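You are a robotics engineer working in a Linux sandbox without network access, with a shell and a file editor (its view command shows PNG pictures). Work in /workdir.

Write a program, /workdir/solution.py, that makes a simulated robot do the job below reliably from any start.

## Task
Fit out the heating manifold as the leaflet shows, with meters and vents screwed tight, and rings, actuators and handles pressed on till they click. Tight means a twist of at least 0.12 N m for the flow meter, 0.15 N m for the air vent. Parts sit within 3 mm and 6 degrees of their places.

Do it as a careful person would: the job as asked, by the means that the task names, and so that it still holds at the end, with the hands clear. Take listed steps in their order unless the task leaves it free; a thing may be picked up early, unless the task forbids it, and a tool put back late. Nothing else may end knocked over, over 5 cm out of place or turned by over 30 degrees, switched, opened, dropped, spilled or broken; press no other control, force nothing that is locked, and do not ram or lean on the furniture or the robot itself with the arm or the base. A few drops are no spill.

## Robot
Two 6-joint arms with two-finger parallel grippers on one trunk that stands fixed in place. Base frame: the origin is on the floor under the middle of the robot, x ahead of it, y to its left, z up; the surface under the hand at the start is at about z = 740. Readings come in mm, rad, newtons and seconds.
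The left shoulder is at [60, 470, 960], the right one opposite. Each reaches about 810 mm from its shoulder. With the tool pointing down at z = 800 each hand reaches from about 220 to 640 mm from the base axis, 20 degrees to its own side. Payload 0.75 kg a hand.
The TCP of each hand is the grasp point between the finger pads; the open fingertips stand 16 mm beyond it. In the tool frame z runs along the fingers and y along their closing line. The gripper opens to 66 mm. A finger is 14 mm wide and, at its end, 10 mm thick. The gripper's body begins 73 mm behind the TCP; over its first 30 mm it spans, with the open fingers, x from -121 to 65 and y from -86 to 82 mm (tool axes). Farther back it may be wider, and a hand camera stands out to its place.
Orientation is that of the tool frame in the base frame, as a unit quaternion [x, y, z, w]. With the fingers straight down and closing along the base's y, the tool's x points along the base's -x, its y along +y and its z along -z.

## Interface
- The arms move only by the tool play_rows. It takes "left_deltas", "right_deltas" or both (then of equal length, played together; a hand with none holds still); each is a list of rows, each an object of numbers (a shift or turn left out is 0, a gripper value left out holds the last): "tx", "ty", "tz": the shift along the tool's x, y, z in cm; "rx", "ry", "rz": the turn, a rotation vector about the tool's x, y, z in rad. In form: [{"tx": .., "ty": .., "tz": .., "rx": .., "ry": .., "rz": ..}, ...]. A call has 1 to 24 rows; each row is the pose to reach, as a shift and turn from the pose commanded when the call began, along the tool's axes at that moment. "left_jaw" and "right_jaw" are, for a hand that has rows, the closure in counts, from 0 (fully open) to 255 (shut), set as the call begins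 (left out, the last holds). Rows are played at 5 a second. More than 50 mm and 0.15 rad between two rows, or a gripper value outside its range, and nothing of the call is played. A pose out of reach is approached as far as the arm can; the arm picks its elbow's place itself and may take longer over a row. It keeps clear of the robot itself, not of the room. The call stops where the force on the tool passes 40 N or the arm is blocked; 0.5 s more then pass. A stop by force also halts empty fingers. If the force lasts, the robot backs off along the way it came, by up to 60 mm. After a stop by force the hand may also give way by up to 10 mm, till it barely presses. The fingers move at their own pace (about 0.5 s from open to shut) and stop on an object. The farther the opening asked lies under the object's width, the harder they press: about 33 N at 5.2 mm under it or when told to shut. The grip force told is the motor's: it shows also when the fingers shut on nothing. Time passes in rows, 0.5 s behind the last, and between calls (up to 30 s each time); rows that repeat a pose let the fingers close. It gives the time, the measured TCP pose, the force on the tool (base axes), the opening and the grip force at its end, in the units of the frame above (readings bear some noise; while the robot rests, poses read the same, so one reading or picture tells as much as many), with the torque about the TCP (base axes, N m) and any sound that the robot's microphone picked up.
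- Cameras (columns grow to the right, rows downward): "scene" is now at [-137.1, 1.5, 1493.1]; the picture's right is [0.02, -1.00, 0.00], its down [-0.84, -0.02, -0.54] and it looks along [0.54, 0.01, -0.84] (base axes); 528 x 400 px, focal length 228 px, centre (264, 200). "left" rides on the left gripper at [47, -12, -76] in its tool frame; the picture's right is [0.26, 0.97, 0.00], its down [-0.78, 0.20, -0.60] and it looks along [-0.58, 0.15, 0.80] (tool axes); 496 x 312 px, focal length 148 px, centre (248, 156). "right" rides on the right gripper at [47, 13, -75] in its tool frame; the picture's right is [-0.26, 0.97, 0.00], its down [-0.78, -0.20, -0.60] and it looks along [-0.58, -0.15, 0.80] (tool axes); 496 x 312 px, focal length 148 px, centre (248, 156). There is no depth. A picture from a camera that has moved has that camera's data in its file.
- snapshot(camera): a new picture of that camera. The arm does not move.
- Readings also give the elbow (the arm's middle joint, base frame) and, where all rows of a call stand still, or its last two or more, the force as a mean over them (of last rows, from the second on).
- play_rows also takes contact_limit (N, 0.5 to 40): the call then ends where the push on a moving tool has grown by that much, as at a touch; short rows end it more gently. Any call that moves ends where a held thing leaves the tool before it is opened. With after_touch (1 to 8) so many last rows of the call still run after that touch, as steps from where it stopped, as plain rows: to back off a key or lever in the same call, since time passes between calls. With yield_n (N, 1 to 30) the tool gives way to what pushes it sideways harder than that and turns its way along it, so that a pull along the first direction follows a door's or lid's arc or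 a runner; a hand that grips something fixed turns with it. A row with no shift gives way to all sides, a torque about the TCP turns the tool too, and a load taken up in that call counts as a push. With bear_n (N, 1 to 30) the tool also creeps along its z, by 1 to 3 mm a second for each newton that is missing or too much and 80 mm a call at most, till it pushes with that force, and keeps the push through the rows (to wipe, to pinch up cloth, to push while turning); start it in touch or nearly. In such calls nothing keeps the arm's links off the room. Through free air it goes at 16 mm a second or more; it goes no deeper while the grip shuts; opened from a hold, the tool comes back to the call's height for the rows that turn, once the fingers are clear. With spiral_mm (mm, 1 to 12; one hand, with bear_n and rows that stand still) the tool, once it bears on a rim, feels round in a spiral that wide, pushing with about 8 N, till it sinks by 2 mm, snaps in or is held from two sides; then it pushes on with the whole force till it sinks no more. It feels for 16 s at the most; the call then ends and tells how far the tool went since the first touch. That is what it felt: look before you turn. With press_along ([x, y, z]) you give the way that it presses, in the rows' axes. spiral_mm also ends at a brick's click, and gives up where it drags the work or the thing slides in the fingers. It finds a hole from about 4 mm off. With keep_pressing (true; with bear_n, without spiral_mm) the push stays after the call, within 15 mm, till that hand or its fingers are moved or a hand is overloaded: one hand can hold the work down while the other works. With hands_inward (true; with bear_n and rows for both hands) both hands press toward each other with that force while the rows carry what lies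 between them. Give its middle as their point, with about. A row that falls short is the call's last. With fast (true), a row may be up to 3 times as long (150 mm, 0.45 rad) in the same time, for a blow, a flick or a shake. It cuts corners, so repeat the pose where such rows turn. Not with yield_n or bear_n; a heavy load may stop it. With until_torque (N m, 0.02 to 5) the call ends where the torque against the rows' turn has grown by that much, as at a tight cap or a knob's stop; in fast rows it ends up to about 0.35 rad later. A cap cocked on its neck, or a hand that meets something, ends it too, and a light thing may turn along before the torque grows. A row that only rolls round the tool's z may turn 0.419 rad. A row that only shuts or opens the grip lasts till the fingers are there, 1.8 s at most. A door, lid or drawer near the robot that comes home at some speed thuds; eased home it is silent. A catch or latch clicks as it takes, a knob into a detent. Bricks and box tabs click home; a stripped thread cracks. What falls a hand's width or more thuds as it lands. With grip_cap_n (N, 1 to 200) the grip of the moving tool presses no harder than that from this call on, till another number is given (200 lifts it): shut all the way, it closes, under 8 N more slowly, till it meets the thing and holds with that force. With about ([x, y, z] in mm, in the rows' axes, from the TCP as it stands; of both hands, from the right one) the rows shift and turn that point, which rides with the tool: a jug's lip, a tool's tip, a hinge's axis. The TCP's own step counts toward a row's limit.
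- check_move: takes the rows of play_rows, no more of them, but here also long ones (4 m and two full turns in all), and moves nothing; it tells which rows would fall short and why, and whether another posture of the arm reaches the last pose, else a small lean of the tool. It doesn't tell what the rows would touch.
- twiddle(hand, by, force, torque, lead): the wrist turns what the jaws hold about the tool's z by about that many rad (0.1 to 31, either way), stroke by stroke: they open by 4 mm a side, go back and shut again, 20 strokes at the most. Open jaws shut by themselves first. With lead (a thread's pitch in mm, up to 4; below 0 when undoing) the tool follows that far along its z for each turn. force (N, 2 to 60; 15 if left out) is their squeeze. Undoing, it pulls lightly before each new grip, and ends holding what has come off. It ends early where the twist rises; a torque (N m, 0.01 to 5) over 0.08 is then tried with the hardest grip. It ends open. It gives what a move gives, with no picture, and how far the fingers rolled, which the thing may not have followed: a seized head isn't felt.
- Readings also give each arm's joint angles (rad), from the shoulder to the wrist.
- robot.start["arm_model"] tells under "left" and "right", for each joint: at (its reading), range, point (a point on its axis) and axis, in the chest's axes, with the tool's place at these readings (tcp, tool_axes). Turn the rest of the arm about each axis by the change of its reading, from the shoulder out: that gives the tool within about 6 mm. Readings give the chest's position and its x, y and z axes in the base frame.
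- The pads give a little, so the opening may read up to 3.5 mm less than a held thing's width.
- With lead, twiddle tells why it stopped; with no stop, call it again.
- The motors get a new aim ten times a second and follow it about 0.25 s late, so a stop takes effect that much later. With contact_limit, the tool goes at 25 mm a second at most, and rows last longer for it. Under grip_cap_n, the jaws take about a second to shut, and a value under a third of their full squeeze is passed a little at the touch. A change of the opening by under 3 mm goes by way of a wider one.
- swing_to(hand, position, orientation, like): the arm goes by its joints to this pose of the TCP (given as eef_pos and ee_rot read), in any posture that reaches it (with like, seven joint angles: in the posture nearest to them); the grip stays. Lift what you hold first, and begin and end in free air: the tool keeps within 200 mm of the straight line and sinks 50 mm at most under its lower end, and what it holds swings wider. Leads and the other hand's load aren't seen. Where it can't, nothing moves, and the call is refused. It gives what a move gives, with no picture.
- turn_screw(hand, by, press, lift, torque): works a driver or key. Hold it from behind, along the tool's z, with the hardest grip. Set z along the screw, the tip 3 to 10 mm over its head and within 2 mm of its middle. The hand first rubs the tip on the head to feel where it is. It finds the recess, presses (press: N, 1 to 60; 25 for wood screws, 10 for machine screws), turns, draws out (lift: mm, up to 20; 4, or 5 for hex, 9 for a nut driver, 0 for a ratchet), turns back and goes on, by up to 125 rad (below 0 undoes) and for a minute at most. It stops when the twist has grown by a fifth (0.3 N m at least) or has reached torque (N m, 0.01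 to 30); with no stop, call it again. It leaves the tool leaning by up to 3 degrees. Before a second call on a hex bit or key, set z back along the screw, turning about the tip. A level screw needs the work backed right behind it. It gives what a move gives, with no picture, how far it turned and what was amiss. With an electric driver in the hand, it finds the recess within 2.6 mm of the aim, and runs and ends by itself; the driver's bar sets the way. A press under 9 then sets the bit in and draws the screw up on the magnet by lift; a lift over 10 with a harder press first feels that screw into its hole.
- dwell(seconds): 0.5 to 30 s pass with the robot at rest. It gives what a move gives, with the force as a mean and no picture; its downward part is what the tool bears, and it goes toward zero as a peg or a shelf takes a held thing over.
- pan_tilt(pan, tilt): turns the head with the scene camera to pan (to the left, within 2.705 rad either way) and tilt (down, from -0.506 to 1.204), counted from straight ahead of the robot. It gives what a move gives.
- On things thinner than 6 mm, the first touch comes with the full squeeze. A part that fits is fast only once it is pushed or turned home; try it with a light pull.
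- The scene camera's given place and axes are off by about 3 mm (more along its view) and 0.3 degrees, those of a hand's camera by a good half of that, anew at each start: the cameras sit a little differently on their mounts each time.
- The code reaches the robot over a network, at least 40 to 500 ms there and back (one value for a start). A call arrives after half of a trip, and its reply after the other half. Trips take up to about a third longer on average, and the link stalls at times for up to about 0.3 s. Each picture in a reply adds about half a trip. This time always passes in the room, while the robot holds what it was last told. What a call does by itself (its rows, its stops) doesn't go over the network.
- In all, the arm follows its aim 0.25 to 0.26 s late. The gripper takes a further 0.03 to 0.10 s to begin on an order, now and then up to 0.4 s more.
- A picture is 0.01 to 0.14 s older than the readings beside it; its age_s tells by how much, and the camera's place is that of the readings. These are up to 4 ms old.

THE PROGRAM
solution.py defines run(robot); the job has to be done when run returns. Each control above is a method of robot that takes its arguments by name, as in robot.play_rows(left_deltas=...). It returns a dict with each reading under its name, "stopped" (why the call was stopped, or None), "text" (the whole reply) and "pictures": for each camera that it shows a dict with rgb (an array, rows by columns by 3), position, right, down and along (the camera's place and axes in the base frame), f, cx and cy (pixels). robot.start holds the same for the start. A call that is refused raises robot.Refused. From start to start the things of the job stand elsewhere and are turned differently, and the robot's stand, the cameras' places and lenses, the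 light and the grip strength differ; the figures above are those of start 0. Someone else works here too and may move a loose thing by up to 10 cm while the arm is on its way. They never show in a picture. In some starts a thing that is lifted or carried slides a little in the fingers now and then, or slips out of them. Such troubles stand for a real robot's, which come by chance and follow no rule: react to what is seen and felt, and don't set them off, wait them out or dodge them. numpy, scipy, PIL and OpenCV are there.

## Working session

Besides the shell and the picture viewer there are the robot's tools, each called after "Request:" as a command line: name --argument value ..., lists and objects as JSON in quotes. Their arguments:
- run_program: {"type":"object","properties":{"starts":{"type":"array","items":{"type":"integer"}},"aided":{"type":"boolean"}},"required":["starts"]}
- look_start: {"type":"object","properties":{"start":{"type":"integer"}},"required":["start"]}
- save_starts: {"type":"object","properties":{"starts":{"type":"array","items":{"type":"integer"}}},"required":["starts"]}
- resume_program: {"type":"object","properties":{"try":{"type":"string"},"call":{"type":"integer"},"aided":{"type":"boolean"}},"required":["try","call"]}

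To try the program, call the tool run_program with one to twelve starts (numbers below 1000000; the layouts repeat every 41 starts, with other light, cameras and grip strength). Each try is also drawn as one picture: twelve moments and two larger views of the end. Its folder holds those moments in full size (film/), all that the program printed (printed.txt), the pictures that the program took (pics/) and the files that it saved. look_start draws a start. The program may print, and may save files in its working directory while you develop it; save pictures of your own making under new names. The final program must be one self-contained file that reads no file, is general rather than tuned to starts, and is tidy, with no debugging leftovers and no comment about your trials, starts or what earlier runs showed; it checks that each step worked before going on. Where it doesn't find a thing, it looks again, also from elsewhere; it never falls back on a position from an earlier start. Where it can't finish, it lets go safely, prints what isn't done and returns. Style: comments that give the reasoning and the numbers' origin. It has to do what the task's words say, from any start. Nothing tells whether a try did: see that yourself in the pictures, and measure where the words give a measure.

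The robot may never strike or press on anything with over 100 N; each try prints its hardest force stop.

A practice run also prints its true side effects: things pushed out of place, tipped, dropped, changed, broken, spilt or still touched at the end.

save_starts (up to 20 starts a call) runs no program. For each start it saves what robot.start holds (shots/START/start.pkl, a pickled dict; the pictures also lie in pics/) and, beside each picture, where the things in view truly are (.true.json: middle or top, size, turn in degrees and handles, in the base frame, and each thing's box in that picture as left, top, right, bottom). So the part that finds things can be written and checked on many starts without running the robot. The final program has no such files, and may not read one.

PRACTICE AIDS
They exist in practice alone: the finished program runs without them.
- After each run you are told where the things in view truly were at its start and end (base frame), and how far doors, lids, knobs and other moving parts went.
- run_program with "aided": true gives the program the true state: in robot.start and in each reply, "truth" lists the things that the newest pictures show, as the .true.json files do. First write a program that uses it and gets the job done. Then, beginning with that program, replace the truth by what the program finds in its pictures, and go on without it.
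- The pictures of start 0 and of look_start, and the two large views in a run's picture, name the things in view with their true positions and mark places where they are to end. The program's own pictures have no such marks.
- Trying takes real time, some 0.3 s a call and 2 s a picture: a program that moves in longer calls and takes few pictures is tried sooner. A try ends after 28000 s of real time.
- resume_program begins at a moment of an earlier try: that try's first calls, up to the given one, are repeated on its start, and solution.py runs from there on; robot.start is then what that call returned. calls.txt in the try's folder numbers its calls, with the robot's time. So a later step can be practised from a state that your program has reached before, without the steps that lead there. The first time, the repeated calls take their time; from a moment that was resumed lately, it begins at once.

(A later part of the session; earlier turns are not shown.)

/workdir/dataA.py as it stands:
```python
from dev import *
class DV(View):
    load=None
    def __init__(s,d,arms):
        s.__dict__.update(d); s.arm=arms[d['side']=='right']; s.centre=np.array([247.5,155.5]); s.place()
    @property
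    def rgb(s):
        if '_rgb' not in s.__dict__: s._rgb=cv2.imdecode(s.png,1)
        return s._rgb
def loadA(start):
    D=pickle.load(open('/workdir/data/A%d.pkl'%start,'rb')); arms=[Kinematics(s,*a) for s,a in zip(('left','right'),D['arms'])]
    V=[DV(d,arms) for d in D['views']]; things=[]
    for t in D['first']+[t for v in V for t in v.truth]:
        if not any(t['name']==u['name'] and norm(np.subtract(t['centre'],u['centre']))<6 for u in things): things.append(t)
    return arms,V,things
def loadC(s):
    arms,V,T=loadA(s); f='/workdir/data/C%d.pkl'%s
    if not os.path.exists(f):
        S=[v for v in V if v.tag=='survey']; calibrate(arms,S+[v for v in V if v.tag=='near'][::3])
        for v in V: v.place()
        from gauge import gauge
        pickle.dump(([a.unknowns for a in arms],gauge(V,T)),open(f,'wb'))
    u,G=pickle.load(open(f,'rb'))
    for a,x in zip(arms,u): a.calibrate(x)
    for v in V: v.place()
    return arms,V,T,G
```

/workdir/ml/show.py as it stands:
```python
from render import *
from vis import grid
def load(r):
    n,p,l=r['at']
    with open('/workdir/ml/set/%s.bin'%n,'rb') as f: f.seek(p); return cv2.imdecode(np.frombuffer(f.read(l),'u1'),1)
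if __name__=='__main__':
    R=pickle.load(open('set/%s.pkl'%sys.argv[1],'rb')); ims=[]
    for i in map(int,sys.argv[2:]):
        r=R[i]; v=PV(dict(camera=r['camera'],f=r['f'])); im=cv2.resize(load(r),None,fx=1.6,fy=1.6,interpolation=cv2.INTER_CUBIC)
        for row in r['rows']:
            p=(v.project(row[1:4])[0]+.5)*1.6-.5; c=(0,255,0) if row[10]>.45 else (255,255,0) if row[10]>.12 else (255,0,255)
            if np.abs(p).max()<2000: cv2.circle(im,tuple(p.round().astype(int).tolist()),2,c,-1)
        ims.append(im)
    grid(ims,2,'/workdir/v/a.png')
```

```bash
cd /workdir; cat ml/common.py ml/gen.py
```

```text
import os; os.environ['OMP_NUM_THREADS']=os.environ['OPENBLAS_NUM_THREADS']='1'
from show import *
import net,glob,multiprocessing as mp
from collections import defaultdict
cv2.setNumThreads(1)
_g={}
def chart_image(rgb,cam,f,axes,dist,n):
    if n not in _g: a=np.arange(n,dtype=F32)-F32((n-1)/2); u,v=np.meshgrid(a,a); _g[n]=np.stack([u.ravel(),v.ravel(),np.ones(n*n,F32),(u*u+v*v).ravel()])
    M=((cam[:3,:3].T@axes)[:,[0,1,2,2]]*[1/dist,1/dist,1,-1/(4*dist*dist)]).astype(F32); r=M@_g[n]; z=F32(f)/np.maximum(r[2],F32(.05))
    return cv2.remap(rgb,(r[0]*z+F32(247.5)).reshape(n,n),(r[1]*z+F32(155.5)).reshape(n,n),cv2.INTER_LINEAR)
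_r=np.random.default_rng(5); LUTS=[(np.clip((np.arange(256)[:,None]/255)**np.exp(_r.normal(0,.1))*np.exp(_r.normal(0,.12)+_r.normal(0,.03,3)),0,1)*4-1.8).reshape(256,1,3).astype(F32) for _ in range(500)]
SATS=[(s*np.eye(3)+(1-s)/3).astype(F32) for s in np.exp(_r.normal(0,.13,50))]
def colour(im,rng,aug=True):
    if not aug: return im.astype(F32)*F32(4/255)-F32(1.8)
    u=rng.random(4)
    if u[0]<.1: im=cv2.GaussianBlur(im,(0,0),.5+6*u[0])
    x=cv2.LUT(im,LUTS[int(u[1]*500)]); return cv2.transform(x,SATS[int(u[3]*50)]) if u[2]<.4 else x
def ns(G):
    X=G/(np.linalg.norm(G)+1e-9); t=X.shape[0]>X.shape[1]; X=X.T if t else X
    for _ in range(5): A=X@X.T; X=3.4445*X+(-4.775*A+2.0315*A@A)@X
    return X.T if t else X
def views(buf,P0):
    a=np.frombuffer(buf,F32); o=0; out=[]
    for l in P0:
        out.append([])
        for p in l: out[-1].append(a[o:o+p.size].reshape(p.shape)); o+=p.size
    return out
def sets(val):
    R,Rv=[],[]
    for f in sorted(glob.glob('/workdir/ml/set/*.pkl')): (Rv if os.path.basename(f)[:-4] in val.split(',') else R).extend(pickle.load(open(f,'rb')))
    return R,Rv
def args(**d):
    import argparse; ap=argparse.ArgumentParser(); ap.add_argument('out'); ap.add_argument('--init')
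    for k,v in dict(dict(steps=2000,lr=2e-3,wd=.03,every=500,val='S116,S117',runw=1.,warm=150),**d).items(): ap.add_argument('--'+k,type=type(v),default=v)
    return ap.parse_args()
def fit(A,P0,make_step,report,tie=None):
    """make_step(rng) gives a function that adds one batch's gradient"""
    n=sum(p.size for l in P0 for p in l); print(n,'weights',flush=True); ctx=mp.get_context('fork'); pb=ctx.RawArray('f',n); gb=[ctx.RawArray('f',n) for _ in range(2)]; bar=ctx.Barrier(2); P=views(pb,P0); GG=[views(g,P0) for g in gb]
    for l,m in zip(P,P0):
        for p,q in zip(l,m): p[...]=q
    def worker(me):
        one=make_step(np.random.default_rng([me,int(time.time())])); S=defaultdict(float); t0=time.time(); mine=[(i,j) for i in range(len(P)) for j in range(len(P[i])) if i%2==me]
        M={k:np.zeros_like(P[k[0]][k[1]]) for k in mine}; V={k:np.zeros_like(M[k]) for k in mine}; flat=np.frombuffer(gb[me],F32)
        for step in range(1,A.steps+1):
            flat[:]=0; one(P,GG[me],S); bar.wait(); lr=A.lr*min(step/A.warm,1,(1-step/(A.steps+1))/.8+.003)
            for i,j in mine:
                g=GG[0][i][j]+GG[1][i][j]; p=P[i][j]; m=M[i,j]; v=V[i,j]
                if not np.isfinite(g).all(): continue
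                if tie: g=tie(i,j,g)
                if j!=1 and i<len(P)-1: m*=F32(.95); m+=g; p*=F32(1-lr*A.wd); p-=F32(lr*.2*np.sqrt(max(g.shape)))*ns(g+F32(.95)*m)
                else: m+=F32(.1)*(g-m); v+=F32(.005)*(g*g-v); p-=F32(lr*(1.5 if j==1 else .3))*m/(np.sqrt(v/F32(1-.995**step))+F32(1e-3))
                if tie and step%50==0: p[...]=tie(i,j,p)
            bar.wait()
            if me==0 and (step%A.every==0 or step==A.steps): print(step,int(time.time()-t0),report(P,S),flush=True); S.clear(); pickle.dump([[p.copy() for p in l] for l in P],open(A.out,'wb'))
    ctx.Process(target=worker,args=(1,),daemon=True).start(); worker(0)
"""makes training pictures: real views with drawn parts added, and 3D labels"""
from render import *
import glob
SLEEVES=[('sl',x,y) for x in(36,-32) for y in(134,76.5,19)]+[('sm',104,-76),('sm',104,-139.5),('ss',36,-55),('ss',36,-129)]
def man_things(F,skip=()):
    """F: manifold frame (u,v,h). returns solids [(key,T,label)]"""
    out=[]
    for j,(vv,h) in enumerate(((-48,60),(48,80))):
        for key,u,name in [('vp' if j==0 else 'mp',u,'port') for u in(-50,0,50)]+[('ap',100,'port'),('we',-100,'well'),('st',-153,'stem')]:
            L=size(key)[0]; out.append((key,F@pose([u,vv,h+L/2]),None if (j,u) in skip else (K[name],apply(F,[[u,vv,h+L]])[0],(j,u))))
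        out.append(('bar',F@frame([-32,vv,h],EX),None))
        if (j,-194) not in skip: out.append((None,None,(K['inlet'],apply(F,[[-194,vv,h]])[0],(j,-194))))
        out.append((None,None,(K['plug'],apply(F,[[127,vv,h]])[0],None)))
    return out
def seats(j_u=None):
    S=[(0,(1,u),[u,48,136]) for u in(-50,0,50)]+[(1,(1,u),[u,48,128]) for u in(-50,0,50)]+[(2,(0,u),[u,-48,96]) for u in(-50,0,50)]+[(3,(0,u),[u,-48,112]) for u in(-50,0,50)]
    for k,u,h in((4,100,114),(5,-100,98),(6,-153,101),(8,-187,60)): S+=[(k+(j if k==6 else 0),(j,-194 if k==8 else u),[u,96*j-48,h+20*j]) for j in(0,1)]
    return S
def masks():
    f='/workdir/ml/masks.pkl'
    if os.path.exists(f): return pickle.load(open(f,'rb'))
    A={}
    for s in range(100,118):
        for v in loadC(s)[1]:
            if v.tag=='near':
                o=min((8,13.5,19,22,29.5,37.5,45,55,66),key=lambda o:abs(o-v.opening)); a=A.setdefault((v.side,o),[0,0]); a[0]=a[0]+(v.rgb.max(2)<75).astype('f'); a[1]+=1
    M={k:cv2.morphologyEx((a[0]/a[1]>.6).astype('u1'),cv2.MORPH_OPEN,np.ones((3,3)))>0 for k,a in A.items()}; pickle.dump(M,open(f,'wb')); return M
MASKS=masks()
def finger_depth(v):
    m=MASKS[min((k for k in MASKS if k[0]==v.side),key=lambda k:abs(k[1]-v.opening))]; D=np.full((312,496),np.inf,F32); C=inverse(v.tool)@v.camera
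    r=(grid_rays(v,(slice(0,312),slice(0,496)),1)[0].reshape(312,496,3)[m])@v.tool[:3,:3].astype(F32); d=np.full(len(r),95,F32); o=C[:3,3].astype(F32)
    for t in np.arange(110,10,-2.5):
        x,y,z=(o+F32(t)*r).T; d[(z<17)&(np.abs(x)<8+.36*(16-z))&(np.abs(y)>v.opening/2)&(np.abs(y)<v.opening/2+32)]=t
    D[m]=d; return D
def box_depth(v,T,half,rays):
    o=((v.eye-T[:3,3])@T[:3,:3]).astype(F32); d=rays@T[:3,:3].astype(F32); h=np.array(half,F32)
    with np.errstate(all='ignore'): a,b=(-h-o)/d,(h-o)/d
    t0=np.minimum(a,b).max(1); return np.where((np.maximum(a,b).min(1)>t0)&(t0>0),t0,np.inf).reshape(312,496)
def lab(k,c,T=None,known=True,site=None,w=1.,arrow=None):
    a=np.full(3,np.nan); l=np.full(3,np.nan)
    if T is not None and known:
        if k==1: l=T[:3,2]
        else: a=T[:3,2]
        if k in(6,7): l=T[:3,0]
    if arrow is not None: a=arrow
    return dict(k=k,c=np.array(c,float),a=a,l=l,site=site,w=w,own=None)
def part_pose(t,G,fix=None):
    k=K[t['name']]; c=apply(G,[t['centre']])[0]
    if t['tilt']<=1 or t['tilt']>=179:
        for z in(740,754):
            if abs(c[2]-LEN[k]/2-z)<.9: c[2]=z+LEN[k]/2
        return pose(c,G[:3,:3]@turn([0,0,t['yaw']*DEG])@turn([np.pi*(t['tilt']>90),0,0])),True
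    if fix is not None: return pose(c,fix),True
    return pose(c,G[:3,:3]@turn([0,0,t['yaw']*DEG])@turn([t['tilt']*DEG,0,0])),False
def static_scene(T,G,fixes={}):
    get=lambda n:[t for t in T if t['name']==n]; B=G@pose(np.array(get('manifold kit board')[0]['centre'])*[1,1,0]+[-.5,0,0])
    F=B@pose([0,-437,740],turn([0,0,-np.pi/2])); solids=[]; extra=[]
    for t in T:
        if t['name'] in K:
            P,known=part_pose(t,G,fixes.get(tuple(t['centre']))); solids.append((K[t['name']],P,lab(K[t['name']],P[:3,3],P,known)))
        elif 'pack' in t['name']: solids.append((None,None,lab(K['pack'],apply(G,[t['centre']])[0])))
        elif t['name']=='manifold leaflet':
            a=t['yaw']*DEG; e,b=heading(np.array(a)),heading(np.array(a+np.pi/2))
            for sg in(-1,1): solids.append((None,None,lab(K['corner'],apply(G,[np.array(t['centre'])*[1,1,0]+e*210*sg-b*96.5+740*EZ])[0],arrow=G[:3,:3]@e*-sg,w=.3)))
    for key,x,y in SLEEVES:
        L=size(key)[0]; solids.append((key,B@pose([x,y,754+L/2]),lab(K['sleeve'],apply(B,[[x,y,754+L]])[0])))
    for key,P,l in man_things(F): solids.append((key,P,l and lab(l[0],l[1],site=l[2])))
    return B,F,solids
def own_of_point(v,c,r):
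    px,d=v.project(c); rr=r*v.f/max(d,1)
    if d<5 or not(-rr<px[0]<495+rr and -rr<px[1]<311+rr): return None
    lo=np.maximum(px-rr,0).astype(int); hi=np.minimum(px+rr+1,[496,312]).astype(int); w=(slice(lo[1],hi[1]),slice(lo[0],hi[0]))
    return w,np.full((hi[1]-lo[1],hi[0]-lo[0]),norm(c-v.eye)-(12 if r<20 else 35),F32)
def scene_depth(v,B,solids):
    rays=grid_rays(v,(slice(0,312),slice(0,496)),1)[0]; D=np.minimum(finger_depth(v),box_depth(v,B@pose([0,0,747]),(132.5,170,7),rays)); L=[]
    for key,P,l in solids:
        o=depth_of(v,key,P) if key is not None and norm(P[:3,3]-v.eye)<650 else None
        if o: D[o[0]]=np.minimum(D[o[0]],o[1])
        if l:
            l=dict(l); l['own']=o if l['k']<9 else own_of_point(v,l['c'],{K['pack']:22,K['plug']:17,K['inlet']:16}.get(l['k'],9))
            if l['own'] and l['k'] in(K['plug'],K['inlet']): l['own']=(l['own'][0],l['own'][1]-15)
            if l['own']: L.append(l)
    return D,L
def finish(v,D,L,occupied=()):
    rows=[]
    for l in L:
        if l['site'] in occupied and l['k']>8: continue
        w,o=l['own']; m=np.isfinite(o)
        if m.sum()<4: continue
        vis=(D[w][m]>o[m]-2.5).mean(); px,d=v.project(l['c']); edge=min(px[0],495-px[0],px[1],311-px[1])*d/v.f if d>1 else -99
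        vis*=np.clip(.55+edge/25,0,1); rows.append([l['k'],*l['c'],*l['a'],*l['l'],vis,l['w']])
    return np.array(rows,F32).reshape(-1,12)
REST={0:(95,),1:(90,),2:(81,),3:(90,180),4:(85,89),5:(56,56,90,180),6:(90,90,180),7:(90,90,180),8:(90,180,180)}
def random_pose(k,rng):
    u=rng.random(); t=0 if u<.2 else rng.choice(REST[k])+rng.normal(0,3) if u<.65 else rng.uniform(0,55) if u<.82 else np.arccos(rng.uniform(-1,1))/DEG
    sp=rng.uniform(0,7) if k not in(6,7) or u>.75 else rng.normal(0,.05)
    return turn([0,0,rng.uniform(0,7)])@turn([t*DEG,0,0])@turn([0,0,sp])
def low_point(k,R):
    if k in(6,7): p=np.array([[x,y,z] for x,yy,zs in((7.5,6.5,(-10.5,6.5)),(-7.5,6.5,(-10.5,6.5)),(26,4,(-3.5,10.5)),(-26,4,(-3.5,10.5))) for y in(yy,-yy) for z in zs]); return (p@R[2]).min()
    p=np.array(PROF[k]); return ((p[:,1]-LEN[k]/2)*R[2,2]-p[:,0]*np.sqrt(max(1-R[2,2]**2,0))).min()
def axis_pts(k,P): return P[:3,3]+np.linspace(-1,1,5)[:,None]*(P[:3,0]*21 if k in(6,7) else P[:3,2]*max(LEN[k]/2-9,0))
RAD={0:10,1:14,2:11,3:19,4:14,5:17,6:8,7:8,8:18,'sl':13,'sm':12,'ss':8}
GRIPS={0:((13.8,(48,68)),(19,(24,34))),1:((29,(5,8)),),2:((22,(15,22)),),3:((38,(20,47)),),4:((30,(32,57)),),5:((37.5,(26,30)),(8.5,(6,14))),6:((13,(7,13)),(52,(10,15))),7:((13,(7,13)),(52,(10,15))),8:((37.5,(8,14)),)}
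def shadow(v,img,D,k,P,floor,light,rng):
    s=np.zeros((156,248),F32)
    for d,pw in zip(light.dirs[:2],(1,.6)):
        m=np.zeros((156,248),'u1')
        for c in axis_pts(k,P):
            q=c-d*(c[2]-floor)/d[2]; px,z=v.project(q+RAD[k]*heading(np.linspace(0,6.3,10)))
            if (z>10).all(): cv2.fillConvexPoly(m,np.clip(px/2,-999,999).astype('i'),1)
        s+=m*F32(pw)
    return s
def compose(v,D,L,B,F,solids,rng,hand=True,mount=True,count=7):
    img,white=prep(v); D=D.copy(); L=list(L); light=Light(rng,white); g=v.rgb[...,1].astype(F32); new=[]; occ=set()
    sharpness=np.abs(cv2.Laplacian(g,-1)).mean()/max(np.abs(cv2.Laplacian(cv2.GaussianBlur(g,(0,0),1.5),-1)).mean(),1e-3); blur=float(np.clip(1.35-.16*sharpness,.3,1.1))*rng.uniform(.8,1.2); sharp=rng.uniform(0,.9)*(blur<.7)
    taken=[(axis_pts(key,P) if key in LEN else P[None,:3,3],RAD[key]) for key,P,l in solids if key in RAD]; Fi,Bi=inverse(F),inverse(B)
    for _ in range(count*5):
        if len(new)>=count: break
        r=v.rays(rng.uniform([20,10],[476,300]))
        if r[2]>-.45: continue
        c=v.eye+r*(755-v.eye[2])/r[2]; m=apply(Fi,c[None])[0]; b=apply(Bi,c[None])[0]
        if norm(c-v.eye)>380 or not(-190<b[0]<200 and -330<b[1]<290) or (m[0]>-215 and abs(m[1])<105) or (b[0]>150 and b[1]<0): continue
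        k=rng.choice(9,p=np.array([1.2,1,1.4,.9,1.2,1.4,.9,.9,1.3])/10.2); R=random_pose(k,rng); floor=754 if abs(b[0])<138 and abs(b[1])<175 else 740; c[2]=floor-low_point(k,R); P=pose(c,R); a=axis_pts(k,P)
        if any(norm(a[:,None]-p[None]).min()<RAD[k]+r for p,r in taken): continue
        taken.append((a,RAD[k])); new.append((k,P,floor))
    if new:
        s=sum(shadow(v,img,D,k,P,f,light,rng) for k,P,f in new); s=cv2.resize(cv2.GaussianBlur(np.minimum(s,1.4),(0,0),rng.uniform(.6,2.2)),(496,312)); img*=(1-rng.uniform(.1,.38)*s)[...,None]
    if mount and rng.random()<.75:
        stage=rng.integers(1,26); S=seats()
        for i,(k,site,c) in enumerate(S):
            if i<stage and rng.random()<.93 and not(k==2 and stage>i+3):
                if k==1 and site not in occ: continue
                R=turn([0,-np.pi/2,0]) if k==8 else turn([0,0,rng.uniform(0,7)*(k not in(6,7))]); up=rng.uniform(0,7)*(rng.random()<.25); R=turn(rng.normal(0,.01+.01*up,3))@R
                new.append((k,F@pose(c+up*R[:,2],R),740)); occ.add(site)
    if hand:
        opts=[(k,w,s) for k in GRIPS for w,s in GRIPS[k] if abs(w-v.opening)<3.1]
        if opts and rng.random()<.93:
            k,w,s=opts[rng.integers(len(opts))]; phi=rng.normal(0,.1) if rng.random()<.4 else rng.uniform(-1.4,1.4) if rng.random()<.8 else rng.uniform(-3.14,3.14)
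            if k==5 and w<10: phi=np.pi+rng.uniform(-1.4,1.4)
            R=turn([rng.normal(0,.02),0,0])@turn([0,phi+np.pi,0])@turn([0,0,rng.uniform(0,7) if k not in(6,7) else np.pi/2*(w>40)]); P=v.tool@pose(np.array([rng.normal(0,2.5),0,rng.uniform(-3,13)])-R[:,2]*(rng.uniform(*s)-LEN[k]/2),R); new.append((k,P,740))
    new.sort(key=lambda n:-norm(n[1][:3,3]-v.eye)+30*(n[0]==1)*0); before=img.copy()
    for k,P,floor in new:
        o=draw(v,img,D,k,P,light,rng,blur,floor,sharp)
        if o: l=lab(k,P[:3,3],P); l['own']=o; l['w']=1.001; L.append(l)
    img+=(np.abs(img-before).max(2,keepdims=True)>.01)*rng.standard_normal(img.shape,F32)*F32(rng.uniform(.002,.015))
    return np.clip(img*255+.5,0,255).astype('u1'),finish(v,D,L,occ)
def record(v,rgb,rows,B):
    return dict(jpg=cv2.imencode('.jpg',rgb,[cv2.IMWRITE_JPEG_QUALITY,96,cv2.IMWRITE_JPEG_SAMPLING_FACTOR,cv2.IMWRITE_JPEG_SAMPLING_FACTOR_444])[1],camera=v.camera,f=v.f,rows=rows,board=B[:3,3])
def make(s,reps=3):
    arms,V,T,G=loadC(s); rng=np.random.default_rng(s); f='/workdir/data/X%d.pkl'%s; fixes={}
    if os.path.exists(f): G,fixes=pickle.load(open(f,'rb'))
    B,F,solids=static_scene(T,G,fixes); out=[]
    for v in V:
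        D,L=scene_depth(v,B,solids); out.append(record(v,v.rgb,finish(v,D,L),B))
        for r in range(reps if v.tag=='near' else 2): out.append(record(v,*compose(v,D,L,B,F,solids,rng),B))
        if v.tag=='near' and v.opening<56 and abs(v.opening-45)>2:
            for r in range(4): out.append(record(v,*compose(v,D,L,B,F,solids,rng,count=2*(r%2),mount=r%2),B))
        del v._rgb,v.soft
    store('S%d'%s,out)
def store(name,out):
    os.makedirs('/workdir/ml/set',exist_ok=True); pos=0
    with open('/workdir/ml/set/%s.bin'%name,'wb') as f:
        for r in out: j=r.pop('jpg').tobytes(); f.write(j); r['at']=(name,pos,len(j)); pos+=len(j)
    pickle.dump(out,open('/workdir/ml/set/%s.pkl'%name,'wb'))
if __name__=='__main__':
    for s in sys.argv[1:]: t=time.time(); make(int(s)); print(s,time.time()-t,flush=True)
```

```bash
cd /workdir; cat ml/render.py ml/real.py ml/show.py
```

```text
"""dev only: sphere-traced parts for training pictures"""
import sys; sys.path.insert(0,'/workdir')
from dataA import *
F32=np.float32
NAMES=['flow meter','lock ring','valve insert','valve actuator','air vent','dial thermometer','blue wing handle','red wing handle','inlet cap','port','well','stem','inlet','plug','sleeve','pack','corner']
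K={n:i for i,n in enumerate(NAMES)}
LEN={0:72,1:13,2:31,3:52.5,4:67,5:34,6:21,7:21,8:20}
PROF={0:[(0,0),(8.6,0),(9.5,1),(9.5,13.5),(11.5,13.5),(11.5,21),(9.75,21),(9.75,36),(7,36),(7,69.5),(5,72),(0,72)],
1:[(10.3,0),(13.5,0),(14.5,1),(14.5,12),(13.5,13),(10.3,13)],
2:[(0,0),(8.6,0),(9.3,.8),(9.3,13.5),(11.4,13.5),(11.4,22.3),(10.7,23),(5,23),(5,26),(1.5,26),(1.5,31),(0,31)],
3:[(15,0),(19.2,0),(19.2,10),(19.5,10),(19.5,46),(19,48.5),(17,50),(8,51),(8,52.5),(0,52.5),(0,30),(12,30),(12,10),(15,10)],
4:[(4,0),(7.2,0),(7.75,.8),(7.75,12.5),(9.5,12.5),(9.5,19),(11,19),(14.75,23),(14.75,52.5),(15.5,52.5),(15.5,58),(14.5,59),(4.25,60),(4.25,66.3),(3.6,67),(0,67),(0,6),(4,6)],
5:[(0,0),(3.3,0),(4.25,1.2),(4.25,21),(6,21),(6,22),(19,22),(19,33.3),(18.3,34),(0,34)],
8:[(17,0),(19,0),(19,18.8),(17.8,20),(0,20),(0,17),(17,17)],
'sl':[(10.5,0),(13.5,0),(13.5,16),(10.5,16)],'sm':[(9,0),(12,0),(12,16),(9,16)],'ss':[(5.5,0),(8.5,0),(8.5,23),(5.5,23)],
'vp':[(0,0),(13,0),(13,18),(16.5,18),(16.5,24),(14.5,24),(14.5,34),(10,34),(10,20),(0,20)],'mp':[(0,0),(13.5,0),(13.5,34),(10,34),(10,20),(0,20)],
'ap':[(0,0),(12,0),(12,34),(8,34),(8,20),(0,20)],'we':[(0,0),(9,0),(9,42),(5,42),(5,20),(0,20)],'st':[(0,0),(9,0),(9,32),(4,32),(4,41),(0,41)],
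'bar':[(0,0),(16.5,0),(16.5,17),(21,17),(20,24),(20,70),(19.5,70),(19.5,324),(0,324)]}
HEX={0:(13.5,21),4:(12.5,19)}
PP=8.; _S={}
def table(k):
    if k not in _S:
        p=np.array(PROF[k],float); L=p[:,1].max(); R=p[:,0].max(); pp=PP if L<100 else 2.; z,r=np.indices((int((L+16)*pp),int((R+8)*pp)))/pp; z=z-8; d=np.full(z.shape,99.); ins=np.zeros(z.shape,bool)
        for a,b in zip(p,np.roll(p,-1,0)):
            e=b-a
            if e[1]: ins^=((a[1]>z+1e-4)!=(b[1]>z+1e-4))&(r+1e-4<a[0]+(z-a[1])*e[0]/e[1])
            if a[0] or b[0]: t=np.clip(((r-a[0])*e[0]+(z-a[1])*e[1])/(e@e),0,1); d=np.minimum(d,np.hypot(r-a[0]-t*e[0],z-a[1]-t*e[1]))
        _S[k]=(cv2.GaussianBlur(np.where(ins,-d,d).astype(F32),(0,0),1.5)-F32(.1),L,R+(2 if k in HEX else 0),pp)
    return _S[k]
def rbox(x,y,z,h,r):
    a,b,c=np.abs(x)-(h[0]-r),np.abs(y)-(h[1]-r),np.abs(z)-(h[2]-r)
    return np.sqrt(np.maximum(a,0)**2+np.maximum(b,0)**2+np.maximum(c,0)**2)+np.minimum(np.maximum(a,np.maximum(b,c)),0)-r
def size(k): return (21,27) if k in (6,7) else table(k)[1:3]
def sdf(k,x,y,z):
    """z from the foot"""
    if k in (6,7):
        d=np.minimum(rbox(x,y,z-8.5,(7.5,6.5,8.5),1.),rbox(np.abs(x)-16.5,y,z-14,(9.5,4,7),2.2))
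        return np.maximum(d,-rbox(x,y,z,(4.6,3.2,9),.3))
    d,L,R,pp=table(k); r=np.sqrt(x*x+y*y)
    if k in HEX:
        ax,ay=np.abs(x),np.abs(y); r=np.where((z>HEX[k][0]-.2)&(z<HEX[k][1]+.2),np.maximum(ay,F32(.866)*ax+F32(.5)*ay),r)
    n=len(r); m=-n%512
    u=np.concatenate([r*F32(pp),np.zeros(m,F32)]).reshape(-1,512); v=np.concatenate([(z+8)*F32(pp),np.zeros(m,F32)]).reshape(-1,512)
    return cv2.remap(d,u,v,cv2.INTER_LINEAR,borderMode=cv2.BORDER_REPLICATE).ravel()[:n]
def trace(k,T,eye,rays,steps=40,eps=.06):
    """T: pose of the middle. returns indices, range, local points, local rays"""
    L,R=size(k); o=((eye-T[:3,3])@T[:3,:3]+[0,0,L/2]).astype(F32); d=rays@T[:3,:3].astype(F32)
    hi=np.array([R+.5,(7 if k in(6,7) else R+.5),L+.5],F32); lo=-hi; lo[2]=-.5
    with np.errstate(all='ignore'): a,b=(lo-o)/d,(hi-o)/d
    t0=np.maximum(np.minimum(a,b).max(1),1); t1=np.maximum(a,b).min(1); idx=np.flatnonzero(t1>t0)
    t,t1=t0[idx],t1[idx]; dx,dy,dz=(np.ascontiguousarray(d[idx,i]) for i in range(3)); HI,HT=[],[]
    for it in range(steps):
        if not len(idx): break
        s=sdf(k,o[0]+t*dx,o[1]+t*dy,o[2]+t*dz); t=t+s; hit=s<(eps if it<steps-1 else .5)
        HI.append(idx[hit]); HT.append(t[hit]); go=~hit&(t<t1); idx,t,t1,dx,dy,dz=idx[go],t[go],t1[go],dx[go],dy[go],dz[go]
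    if not HI: return np.zeros(0,int),np.zeros(0,F32),None,None
    idx,t=np.concatenate(HI),np.concatenate(HT); return idx,t,o+t[:,None]*d[idx],d[idx]
BRASS=(.80,.56,.17); STEEL=(.72,.72,.72)
def material(k,p,d,n,rng):
    x,y,z=p.T; r=np.hypot(x,y); az=np.arctan2(y,x); N=len(p); col=np.zeros((N,3),F32); met=np.zeros(N,F32); al=np.ones(N,F32); side=np.abs(n[:,2])<.5
    def put(m,c,me=0): col[m]=np.array(c)*np.exp(rng.normal(0,.03,3)+rng.normal(0,.08)); met[m]=me
    def knurl(m,cnt,a): m=m&side; s=(a*np.sin(cnt*az[m]))[:,None]; n[m]=unit(n[m]+s*np.c_[-np.sin(az[m]),np.cos(az[m]),0*az[m]]); col[m]*=1-.35*np.abs(s)
    def thread(m): m=m&side; n[m]=unit(n[m]+.45*np.sin(z[m]*4.2+az[m])[:,None]*EZ)
    A=np.ones(N,bool)
    if k==0:
        put(A,BRASS,1); thread(z<13); put((abs(z-2.5)<.6)&side,(.05,.04,.03)); m=z>21.15; put(m,(.85,.85,.83)); knurl(m&(z<35.8),24,.3)
        m=(z>36.15)|((z>35.5)&(r<7.2)); put(m,(.52,.56,.6)); al[m]=rng.uniform(.5,.8)
        t=-(x*d[:,0]+y*d[:,1])/np.maximum(d[:,0]**2+d[:,1]**2,1e-4); c=p+t[:,None]*d; off=np.hypot(c[:,0],c[:,1]); sl=np.abs(d[:,2])/np.sqrt(np.maximum(1-d[:,2]**2,1e-4))
        w=m&(off<.9)&(c[:,2]>36)&(c[:,2]<62); put(w,(.1,.1,.1)); al[w]=.85
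        w=m&(off<5.2)&(abs(c[:,2]-63)<1.8+np.sqrt(np.maximum(27-off**2,0))*sl); put(w,(.65,.17,.2) if rng.random()<.5 else (.7,.33,.36)); al[w]=.9
        w=m&side&(z<66)&((z-36)%5.5<.55)&(np.sin(az*2)>-.7); put(w,(.1,.1,.12)); al[w]=.85
    elif k==1: put(A,(.55,.015,.018)); knurl(r>14,24,.35); col[r<11.2]*=.6
    elif k==2:
        put(A,BRASS,1); put(side&((abs(z-4.5)<.6)|(abs(z-9)<.6)),(.04,.03,.02)); put((z>23.1)|((z>22.5)&(r<5.2)),(.04,.04,.045)); put(z>26.15,STEEL,.6)
    elif k==3:
        put(A,(.85,.85,.84)); m=z<10; put(m,(.16,.17,.2)); knurl(m&(r>18),36,.4); put((z>51.1)|((z>50)&(r<8.2)),(.03,.13,.68)); m=(r<15.3)&(z<31); col[m]*=np.clip(.8-z[m]/35,.08,1)[:,None]
    elif k==4:
        put(A,BRASS,1); thread((z<12.4)&(r>7)); knurl((z>52.5)&(z<58),30,.4); put((z>60.3)|((z>59)&(r<4.6)),(.025,.025,.028)); col[(r<4.2)&(z<7)]*=.2
    elif k==5:
        put(A,STEEL,1); m=(z>33.5)&(r<17.3); put(m,(.9,.9,.9)); put(m&(r<1.2),(.03,.03,.03)); put(m&(r>14.5)&(r<16.3)&(np.sin(az*30)>.6)&(az>-2.2),(.45,.45,.45))
        put(m&(abs(r-10.5)<1.7)&(np.sin(az*6)>.55)&(np.sin(x*3.1)*np.sin(y*2.7+x)>-.25),(.2,.2,.2)); put(m&(abs(y)<.5)&(x>1)&(x<14),(.7,.1,.05))
    elif k in(6,7): put(A,(.015,.09,.43) if k==6 else (.55,.015,.018)); put((z>16.5)&(r<3.3),STEEL,.5); col[(abs(x)<4.8)&(abs(y)<3.4)&(z<9.5)]*=.25
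    elif k==8:
        put(A,(.8,.56,.015)); knurl(r>18.5,36,.45); m=(r<17.3)&(z<18); col[m]*=rng.uniform(.4,.85)
        if rng.random()<.4: put(m&(z>16.5),(.03,.03,.03))
    return col,met,al
class Light:
    def __init__(s,rng,white):
        s.white=(white*np.exp(rng.normal(0,.22))*np.exp(rng.normal(0,.025,3))).astype(F32); s.dirs=unit(rng.normal(0,.7,(3,3))*[1,1,.2]+EZ).astype(F32); s.pw=rng.dirichlet([1,1,1])*rng.uniform(.5,1.1)
        s.amb=rng.uniform(.08,.5); s.low=rng.uniform(.25,.9); s.sky=rng.uniform(.08,.6); s.w=rng.normal(0,2.2,(4,3)).astype(F32); s.ph=rng.uniform(0,7,4).astype(F32); s.shine=rng.choice([15,40,100]); s.spec=rng.uniform(.5,5); s.rough=rng.uniform(.02,.3)
def shade(k,T,p,d,light,rng,ground,floor):
    e=F32(.2); x,y,z=(np.ascontiguousarray(c) for c in p.T); s0=sdf(k,x,y,z)
    n=unit(np.c_[sdf(k,x+e,y,z)-s0,sdf(k,x,y+e,z)-s0,sdf(k,x,y,z+e)-s0]).astype(F32); q=p+4*n
    ao=np.clip(sdf(k,*(np.ascontiguousarray(c) for c in q.T))/4,0,1)*.6+.4
    col,met,al=material(k,p,d,n,rng); R=T[:3,:3].astype(F32); n=n@R.T; d=d@R.T; P=(p-[0,0,LEN[k]/2])@R.T+T[:3,3]
    ref=d-2*np.sum(d*n,1,keepdims=True)*n; g=ground(P,ref); up=n[:,2:]*.5+.5
    ao=ao*(1-(1-light.low)*np.exp(-np.maximum(P[:,2]-floor,0)/22)*np.clip(1.15-n[:,2],0,1))
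    dif=light.white*(light.amb*(.3+.7*up)+(np.maximum(n@light.dirs.T,0)@light.pw)[:,None])+.35*(1-up)*g.mean(0)
    sp=(np.maximum(ref@light.dirs.T,0)**light.shine@light.pw)[:,None]*light.spec*light.white
    sky=light.white*(light.sky*np.exp(.45*np.sin(ref@light.w.T+light.ph).sum(1)))[:,None]; t=np.clip(.5+ref[:,2:]*4,0,1)
    env=(t*sky+(1-t)*g)*(1-light.rough)+light.rough*dif; fres=.012+.3*(1-np.abs(np.sum(d*n,1,keepdims=True)))**5; m=met[:,None]
    return (m*col*(env+3*sp)+(1-m)*(col*dif+fres*env+.25*sp))*ao[:,None],al
def window(v,k,T,pad=2):
    L,R=size(k); c=np.array([[a,b,z] for a in(-R,R) for b in(-R,R) for z in(-L/2,L/2)]); px,d=v.project(apply(T,c))
    if (d<3).all(): return None
    if (d<3).any(): px=np.clip(px,-999,999)
    lo=np.maximum(np.floor(px.min(0))-pad,0).astype(int); hi=np.minimum(np.ceil(px.max(0))+pad+1,[496,312]).astype(int)
    return None if (hi<=lo).any() else (slice(lo[1],hi[1]),slice(lo[0],hi[0]))
def grid_rays(v,w,ss):
    ys=(np.arange(w[0].start*ss,w[0].stop*ss)+.5)/ss-.5; xs=(np.arange(w[1].start*ss,w[1].stop*ss)+.5)/ss-.5
    r=np.empty((len(ys),len(xs),3),F32); r[...,0]=((xs-247.5)/v.f)[None]; r[...,1]=((ys-155.5)/v.f)[:,None]; r[...,2]=1
    r/=np.sqrt((r*r).sum(2))[...,None]; return r.reshape(-1,3)@v.camera[:3,:3].T.astype(F32),r.shape[:2]
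def depth_of(v,k,T):
    w=window(v,k,T,0)
    if w is None: return None
    rays,sh=grid_rays(v,w,1); idx,t,_,_=trace(k,T,v.eye,rays,14,.4); D=np.full(sh[0]*sh[1],np.inf,F32); D[idx]=t; return w,D.reshape(sh)
def draw(v,img,depth,k,T,light,rng,blur,floor,sharp=0):
    """img: linear float picture, changed in place. returns window and the part's own depth"""
    w=window(v,k,T,4)
    if w is None: return None
    ss=2 if (w[0].stop-w[0].start)*(w[1].stop-w[1].start)<9000 else 1
    rays,sh=grid_rays(v,w,ss); idx,t,p,d=trace(k,T,v.eye,rays)
    if len(idx)<8: return None
    def ground(P,ref):
        Q=P+ref*np.clip((floor-P[:,2])/np.minimum(ref[:,2],-.05),0,150)[:,None]; Q[:,2]=floor; px=np.clip(v.project(Q)[0],0,[495,311]).astype(int); return v.soft[px[:,1],px[:,0]]
    c,al=shade(k,T,p,d,light,rng,ground,floor); D=np.full(sh[0]*sh[1],np.inf,F32); D[idx]=t; D=D.reshape(sh)
    front=t<np.repeat(np.repeat(depth[w],ss,0),ss,1).ravel()[idx]+.3; al=al*front
    layer=np.zeros((sh[0]*sh[1],4),F32); layer[idx]=np.c_[np.minimum(c,1.5)*al[:,None],al]; layer=layer.reshape(*sh,4)
    if ss>1: layer=cv2.resize(layer,None,fx=.5,fy=.5,interpolation=cv2.INTER_AREA)
    a=layer[...,3:]; cg=np.minimum(layer[...,:3]/np.maximum(a,1e-4),1)**(1/2.2); layer=np.dstack([cg*a,a]); layer=cv2.GaussianBlur(layer,(0,0),blur)
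    if sharp: layer=layer+sharp*(layer-cv2.GaussianBlur(layer,(0,0),1.))
    img[w]=img[w]*(1-layer[...,3:])+layer[...,:3]; D=D[::ss,::ss]; depth[w]=np.minimum(depth[w],D); return w,D
def frame(c,a,spin=0.):
    return pose(c,swing(EZ,unit(a))@turn([0,0,spin]))
def prep(v):
    im=v.rgb.astype(F32)/255; v.soft=cv2.blur(im,(7,7))**2.2; m=cloth_mask(v.rgb)>0
    return im,(np.median(v.soft[m],0)/np.array([.083,.162,.121]) if m.sum()>2000 else np.ones(3))
if __name__=='__main__':
    from vis import *
    rng=np.random.default_rng(0); C={}; t0=0; n=0
    for s in range(100,108):
        arms,V,T,G=loadC(s)
        for t in T:
            if t['name'] not in K or t['tilt']>0: continue
            k=K[t['name']]; c=apply(G,[t['centre']])[0]; c[2]=t['foot_top_z'][0]+LEN[k]/2
            for v in best_views(V,c+np.array([[25,0,0],[-25,0,0],[0,25,0],[0,-25,0],[0,0,30]]),1,side=1.0):
                r=norm(v.eye-c); C.setdefault(k,[]).append((r*(v.project(c)[1]/r)**1.5*(1+1.5*unit(v.eye-c)[2]),v,c,t))
    ims=[]
    for k in (0,2,3,4,5,6,1,8):
        for _,v,c,t in sorted(C[k],key=lambda x:x[0])[:4]:
            h=42 if k in(0,4) else 32; ims.append(virtual(v,c,h,170).rgb); im,white=prep(v)
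            m=np.zeros((312,496),'u1'); Tp=frame(c,EZ,t['yaw']*DEG); w,D=depth_of(v,k,Tp); m[w]=np.isfinite(D); im=cv2.inpaint(v.rgb,cv2.dilate(m,np.ones((7,7))),3,cv2.INPAINT_TELEA).astype(F32)/255
            a=time.time(); draw(v,im,np.full((312,496),np.inf,F32),k,Tp,Light(rng,white),rng,.5,t['foot_top_z'][0],.3); t0+=time.time()-a; n+=1
            u=PV(dict(rgb=np.clip(im*255,0,255).astype('u1'),camera=v.camera,f=v.f)); ims.append(virtual(u,c,h,170).rgb)
    grid(ims,8,'v/a.png'); print(t0/n)
"""labels for the real pictures of a run (name) or of a collection (number): truth, evened out by a bundle fit"""
import os; os.environ['OMP_NUM_THREADS']=os.environ['OPENBLAS_NUM_THREADS']='1'
import sys; sys.path.insert(0,'/workdir')
import runlib; from runlib import *
import scipy.sparse as sp, scipy.sparse.linalg as spl
from types import SimpleNamespace as NS
cv2.setNumThreads(1); E=Eyes(); SE=leaflet_steps(); P2=lambda s:pose([s[0],s[1],740],turn(s[2]*EZ))
skew=lambda v:np.array([[0,-v[2],v[1]],[v[2],0,-v[0]],[-v[1],v[0],0]])
def get(name):
    if name.isdigit():
        arms,V,T,G=loadC(int(name)); B=G@pose(np.array([t for t in T if t['name']=='manifold kit board'][0]['centre'])*[1,1,0]+[-.5,0,740]); M=B@pose([0,-437,0],turn(-np.pi/2*EZ))
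        st=lambda F:np.array([*F[:2,3],np.arctan2(F[1,0],F[0,0])])
        for v in V: v.truth=T; v.held=None; v.M=st(M); v.full=True
        return V,st(B),G
    arms,V=load_run(name); V=[v for v in V if v.truth is not None]; L=[i for i,v in enumerate(V) if v.tag=='near']
    for i,v in enumerate(V): v.M=V[min(max(i+1,L[0]),len(V)-1)].manifold.copy(); v.full=False
    B=V[L[0]].boardstate; b=next(t for v in V for t in v.truth if t['name']=='manifold kit board')
    return V,B,P2(B)@inverse(pose([b['centre'][0]-.5,b['centre'][1],740]))
def same(t,u): return t['name']==u['name'] and norm(np.subtract(t['centre'],u['centre']))<1.8 and abs(t['tilt']-u['tilt'])<2.5 and (t['tilt']<3 and 'handle' not in t['name'] or abs((t['yaw']-u['yaw']+180)%360-180)<4)
def held_pose(v,t,G,last):
    k,gr,est=v.held; c=apply(inverse(v.tool)@G,[t['centre']])[0]; ph=np.arange(-180,180,.5)*DEG; R=turn(ph[:,None]*EY)@gr[:3,:3]; tilt=np.arccos(np.clip((v.tool[:3,:3]@R)[:,2,2],-1,1))/DEG
    e=np.abs(tilt-t['tilt']) if k!=1 else np.minimum(np.abs(tilt-t['tilt']),np.abs(180-tilt-t['tilt']))
    if e.min()>5 or abs(c[1]-gr[1,3])>3: return None
    if e[360]<2.6: i=np.argmin((e/.7)**2+(ph/DEG/1.5)**2)
    else:
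        C=[i for i in range(720) if e[i]<=e[i-1] and e[i]<e[(i+1)%720] and e[i]<e.min()+1 and (k!=1 or abs(ph[i])<1.6)]
        if not C: return None
        W=[v.tool@pose(c,R[i]) for i in C]; S=E.refine(v,[Sighting(k,w[:3,3],w[:3,2],w[:3,1]) for w in W],3)
        i=C[np.argmin([angle(s.axis,w[:3,2])/DEG/6+.3*s.blur+norm(s.middle-w[:3,3])/4 for s,w in zip(S,W)])]
    p=np.array([c[0],gr[1,3]*.7+c[1]*.3,c[2]])
    if norm(c-gr[:3,3])<2.2: p[[0,2]]=.55*p[[0,2]]+.45*gr[[0,2],3]
    return pose(p,R[i])
def resolve(V,k,c,t):
    tilt,yaw=t['tilt']*DEG,t['yaw']*DEG; W=sorted([v for v in V if v.shows(c,400) and not v.hides(c)],key=lambda v:norm(v.eye-c))[:8]; S=[]
    if k in(6,7): starts=[(R@EZ,R@heading(np.array(yaw))) for R in [turn(heading(np.array(yaw+np.pi/2*j))*tilt) for j in range(4)]]
    else: starts=[(heading(a)*np.sin(tilt)+EZ*np.cos(tilt),EY) for a in np.arange(8)*np.pi/4]
    fold=lambda a:min(a,np.pi-a) if k==1 else a
    for v in W:
        r=[s for s in E.refine(v,[Sighting(k,c,a,w) for a,w in starts],2) if norm(np.cross(s.middle-c,unit(c-v.eye)))<5 and abs(fold(angle(s.axis,EZ))-fold(tilt))<.45]
        if r: S.append(E.refine(v,[min(r,key=lambda s:s.blur)],1)[0])
    if not S or (len(S)<2 and tilt>1.3): return None
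    th=Thing.__new__(Thing); th.mark=k; th.kind=KINDS[k]; th.sightings=S; th.wing=EY; th.fuse_axes()
    a=unit(th.axis*[1,1,0]+1e-9)*np.sin(fold(tilt))+EZ*np.cos(fold(tilt)); err=[min(angle(s.axis,a),angle(-s.axis,a) if k==1 else 9) for s in S]
    return tool_pose(c,a,th.wing if k in(6,7) else np.cross(EZ,a))[:3,:3] if np.mean(np.array(err)<.3)>.55 else None
def label(name):
    V,B,G=get(name); ST=[]; other=[]
    for i,v in enumerate(V):
        v.parts=[]; v.hand=None
        for t in v.truth:
            if t['name'] not in NAMES:
                if ('pack' in t['name'] or t['name']=='manifold leaflet') and not any(same(t,u) for u in other): other.append(t)
                continue
            k=NAMES.index(t['name']); c=apply(G,[t['centre']])[0]
            if v.held and v.held[0]==k and norm(c-(v.tool@v.held[1])[:3,3])<32: v.hand=t; continue
            s=next((s for s in ST if same(s.t,t)),None)
            if not s: s=NS(t=t,k=k,seen=[],cs=[],R=None,seat=None); ST.append(s)
            s.seen.append(i); s.cs.append(t['centre'])
        if v.held: v.load=NS(kind=KINDS[v.held[0]],pose=v.held[2])
    for s in ST:
        s.c0=np.mean(s.cs,0); s.c=apply(G,[s.c0])[0]; t=s.t; W=[V[i] for i in s.seen]; M=P2(W[len(W)//2].M); l=apply(inverse(M),[s.c])[0]
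        s.seat=next((q for q in SE if q.kind.index==s.k and norm((l-q.middle)[:2])<6 and -3<l[2]-q.middle[2]<8 and (abs(t['tilt']-90)<3 if s.k==8 else min(t['tilt'],180-t['tilt'])<3)),None)
        if s.seat and s.k==8 and abs(l[0]-s.seat.middle[0])>3.5: s.seat=None
        if s.seat: s.dz=0 if abs(s.c0[2]-740-s.seat.middle[2])<1.1 else s.c0[2]-740-s.seat.middle[2]
        if t['tilt']<=2 or t['tilt']>=178:
            s.R=G[:3,:3]@turn([0,0,t['yaw']*DEG-np.pi/2])@turn([np.pi*(t['tilt']>90),0,0]); s.flat=next((z+KINDS[s.k].length/2 for z in(740,754) if abs(s.c0[2]-KINDS[s.k].length/2-z)<.9),None)
        else: s.flat=None; s.R=None if s.seat else resolve(W,s.k,s.c,t)
    for i,v in enumerate(V):
        v.doubtful=[]
        for s in ST:
            if i in s.seen or s.seen[0]<i<s.seen[-1] or (i<s.seen[0] and V[s.seen[0]].tag=='survey' and s.seen[0]<40): v.parts.append(s)
            elif s.seen[-1]<i and s.seat and s.dz==0 and not any(u.seat is s.seat and u.seen[0]>s.seen[0] and u.seen[0]<=i for u in ST) and not any(u.seat is s.seat for u in v.parts): v.parts.append(s)
            elif len(v.truth)>=16 and not any(u.k==s.k and min(i,s.seen[-1])<u.seen[0]<=max(i,s.seen[0]) and u is not s for u in ST) and not(v.held and v.held[0]==s.k): v.doubtful.append(s)
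        keep=[]
        for s in sorted(v.parts,key=lambda s:(i not in s.seen,-s.seen[0])):
            if not any(u.k==s.k and (norm(u.c-s.c)<12 or s.seat and u.seat is s.seat) for u in keep): keep.append(s)
        v.parts=keep
    # the bundle: gauge 3, board 3, per view camera 6 + manifold 3, per state 3
    nV=len(V); oV,oS=6,6+9*nV; N=oS+3*len(ST); idx={id(s):j for j,s in enumerate(ST)}; blocks=[]
    def add(terms,r,L,robust=False): blocks.append((np.concatenate([np.arange(o,o+J.shape[1]) for o,J in terms]),L@np.hstack([J for o,J in terms]),L@r,robust))
    I3=np.eye(3); C0=np.array([450,-100,0.]); plane=lambda p,c:np.column_stack([EX,EY,np.cross(EZ,p-c)]); D=lambda *sd:np.diag(1/np.array(sd,float))
    add([(0,I3)],np.zeros(3),D(5,5,.02)); add([(3,I3)],np.zeros(3),D(5,5,.02))
    for j,s in enumerate(ST):
        if s.flat: s.c[2]=s.flat
        add([(oS+3*j,I3),(0,-plane(s.c,C0))],np.zeros(3),D(.55,.55,.05 if s.flat else .4))
    for i,v in enumerate(V):
        o=oV+9*i; M=P2(v.M); add([(o,np.eye(6))],np.zeros(6),D(.003,.003,.003,.35,.35,.35)); add([(o+6,I3)],np.zeros(3),D(9,9,.05))
        fixed={(s.seat.name,tuple(s.t['centre'][:2])) for s in v.parts if s.seat and i in s.seen}|{('M',tuple(t['centre'])) for t in v.truth if t['name']=='heating manifold'}
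        if i:
            moved=any(dict(known).get(a,b)!=b for a,b in fixed); touched=not v.full and any('bear_n' in CALLS.get(n,'') or 'until_torque' in CALLS.get(n,'') for n in range(V[i-1].call,v.call))
            w=2 if moved or norm((v.M-V[i-1].M)[:2])>1.5 else .4 if touched else .02 if v.full else .1; d=V[i-1].M-v.M; add([(o+6,I3),(o-3,-I3)],d,D(w,w,w/120))
        known=dict(known if i else {},**dict(fixed)); G_=[]
        for s in v.parts:
            if s.seat:
                T=M@s.seat.local; p=T[:3,3]+s.dz*EZ
                if s.k not in(1,2): G_.append((s.k,p,T[:3,:3] if s.k not in(6,7) else s.R,(o+6,plane(p,M[:3,3]))))
                if i in s.seen: add([(o+6,plane(p,M[:3,3])[:2]),(0,-plane(p,C0)[:2])],(s.c-p)[:2],D(1.2,1.2),True)
            elif s.R is not None: G_.append((s.k,s.c,s.R,(oS+3*idx[id(s)],I3)))
        for mark,l in MANIFOLD_MARKS:
            p=apply(M,[l])[0]
            if not any(norm((s.c-p)[:2])<14 and s.c[2]>p[2]-20 for s in v.parts): G_.append((mark,p,M[:3,:3]@swing(EZ,EX) if mark in(INLET,PLUG) else I3,(o+6,plane(p,M[:3,3]))))
        for mark,l in BOARD_MARKS: p=(P2(B)@l)[:3,3]; G_.append((mark,p,I3,(3,plane(p,P2(B)[:3,3]))))
        G_=[g for g in G_ if g[2] is not None and v.shows(g[1],340) and not v.hides(g[1])]
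        for g,s in zip(G_,E.refine(v,[Sighting(k,p,R[:,2],R[:,1]) for k,p,R,_ in G_],2)):
            if s.seen>.7: add([g[3],(o,np.hstack([skew(g[1]-v.eye),-I3]))],s.middle-g[1],np.linalg.cholesky(s.weight).T,True)
    rows=np.concatenate([np.repeat(np.arange(len(b[2]))+r0,len(b[0])) for b,r0 in zip(blocks,np.cumsum([0]+[len(b[2]) for b in blocks]))])
    A=sp.csr_matrix((np.concatenate([b[1].ravel() for b in blocks]),(rows,np.concatenate([np.tile(b[0],len(b[2])) for b in blocks]))),(rows.max()+1,N)); r=np.concatenate([b[2] for b in blocks]); grp=np.repeat(np.arange(len(blocks)),[len(b[2]) for b in blocks]); rob=np.array([b[3] for b in blocks]); x=np.zeros(N)
    for it in range(6):
        e=np.bincount(grp,(A@x-r)**2); w=np.where(rob,1/(1+e/(30 if it<2 else 6)),1)[grp]; x=spl.spsolve((A.T@sp.diags(w)@A).tocsc(),A.T@(w*r))
    G=pose(C0+[x[0],x[1],0],turn(x[2]*EZ))@pose(-C0)@G; B=P2(B+x[3:6]); out=[]; last=None
    for i,v in enumerate(V):
        o=oV+9*i; fix=pose(v.eye+x[o+3:o+6],turn(x[o:o+3]))@pose(-v.eye); M=P2(v.M+x[o+6:o+9]); parts=[]; hand=None
        if v.held:
            v.tool=fix@v.tool; v.camera=fix@v.camera; v.eye=v.camera[:3,3]; fix=np.eye(4); h=v.hand and held_pose(v,v.hand,G,last)
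            hand=(v.held[0],v.tool@h,2) if h is not None else (v.held[0],pose(apply(G,[v.hand['centre']])[0],(v.tool@v.held[2])[:3,:3]),1) if v.hand else (v.held[0],v.tool@v.held[2],0)
        for s in v.parts+v.doubtful:
            j=idx[id(s)]; T=shifted(M@s.seat.local,s.dz*EZ) if s.seat else pose(s.c+x[oS+3*j:oS+3*j+3],s.R if s.R is not None else turn([s.t['tilt']*DEG,0,0]))
            if s.seat and s.k in(6,7): T[:3,:3]=s.R
            parts.append((s.k,T,0 if s in v.doubtful else 2 if s.seat or s.R is not None else 1))
        out.append(dict(camera=fix@v.camera,tool=fix@v.tool,M=M,parts=parts,hand=hand))
    e=np.bincount(grp,(A@x-r)**2)[rob]; cams=x[oV:oS].reshape(-1,9)
    print(name,len(V),'states',len(ST),'unresolved',[(s.k,s.t['tilt'],len(s.seen)) for s in ST if s.R is None and not s.seat and len(s.seen)>1],'chi %.1f out %.2f'%(np.median(e),np.mean(e>20)),'cam sd',(cams[:,:6].std(0)*[57,57,57,1,1,1]).round(2),'hand',np.bincount([o['hand'][2] for o in out if o['hand']]+[2]),flush=True)
    pickle.dump(dict(views=out,B=B,G=G,other=other),open('/workdir/data/L%s.pkl'%name,'wb'))
if __name__=='__main__':
    for name in sys.argv[1:]:
        CALLS={} if name.isdigit() else {int(l.split()[0]):l for l in open('/workdir/runs/%s/calls.log'%name)}
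        label(name)
from render import *
from vis import grid
def load(r):
    n,p,l=r['at']
    with open('/workdir/ml/set/%s.bin'%n,'rb') as f: f.seek(p); return cv2.imdecode(np.frombuffer(f.read(l),'u1'),1)
if __name__=='__main__':
    R=pickle.load(open('set/%s.pkl'%sys.argv[1],'rb')); ims=[]
    for i in map(int,sys.argv[2:]):
        r=R[i]; v=PV(dict(camera=r['camera'],f=r['f'])); im=cv2.resize(load(r),None,fx=1.6,fy=1.6,interpolation=cv2.INTER_CUBIC)
        for row in r['rows']:
            p=(v.project(row[1:4])[0]+.5)*1.6-.5; c=(0,255,0) if row[10]>.45 else (255,255,0) if row[10]>.12 else (255,0,255)
            if np.abs(p).max()<2000: cv2.circle(im,tuple(p.round().astype(int).tolist()),2,c,-1)
        ims.append(im)
    grid(ims,2,'/workdir/v/a.png')
```

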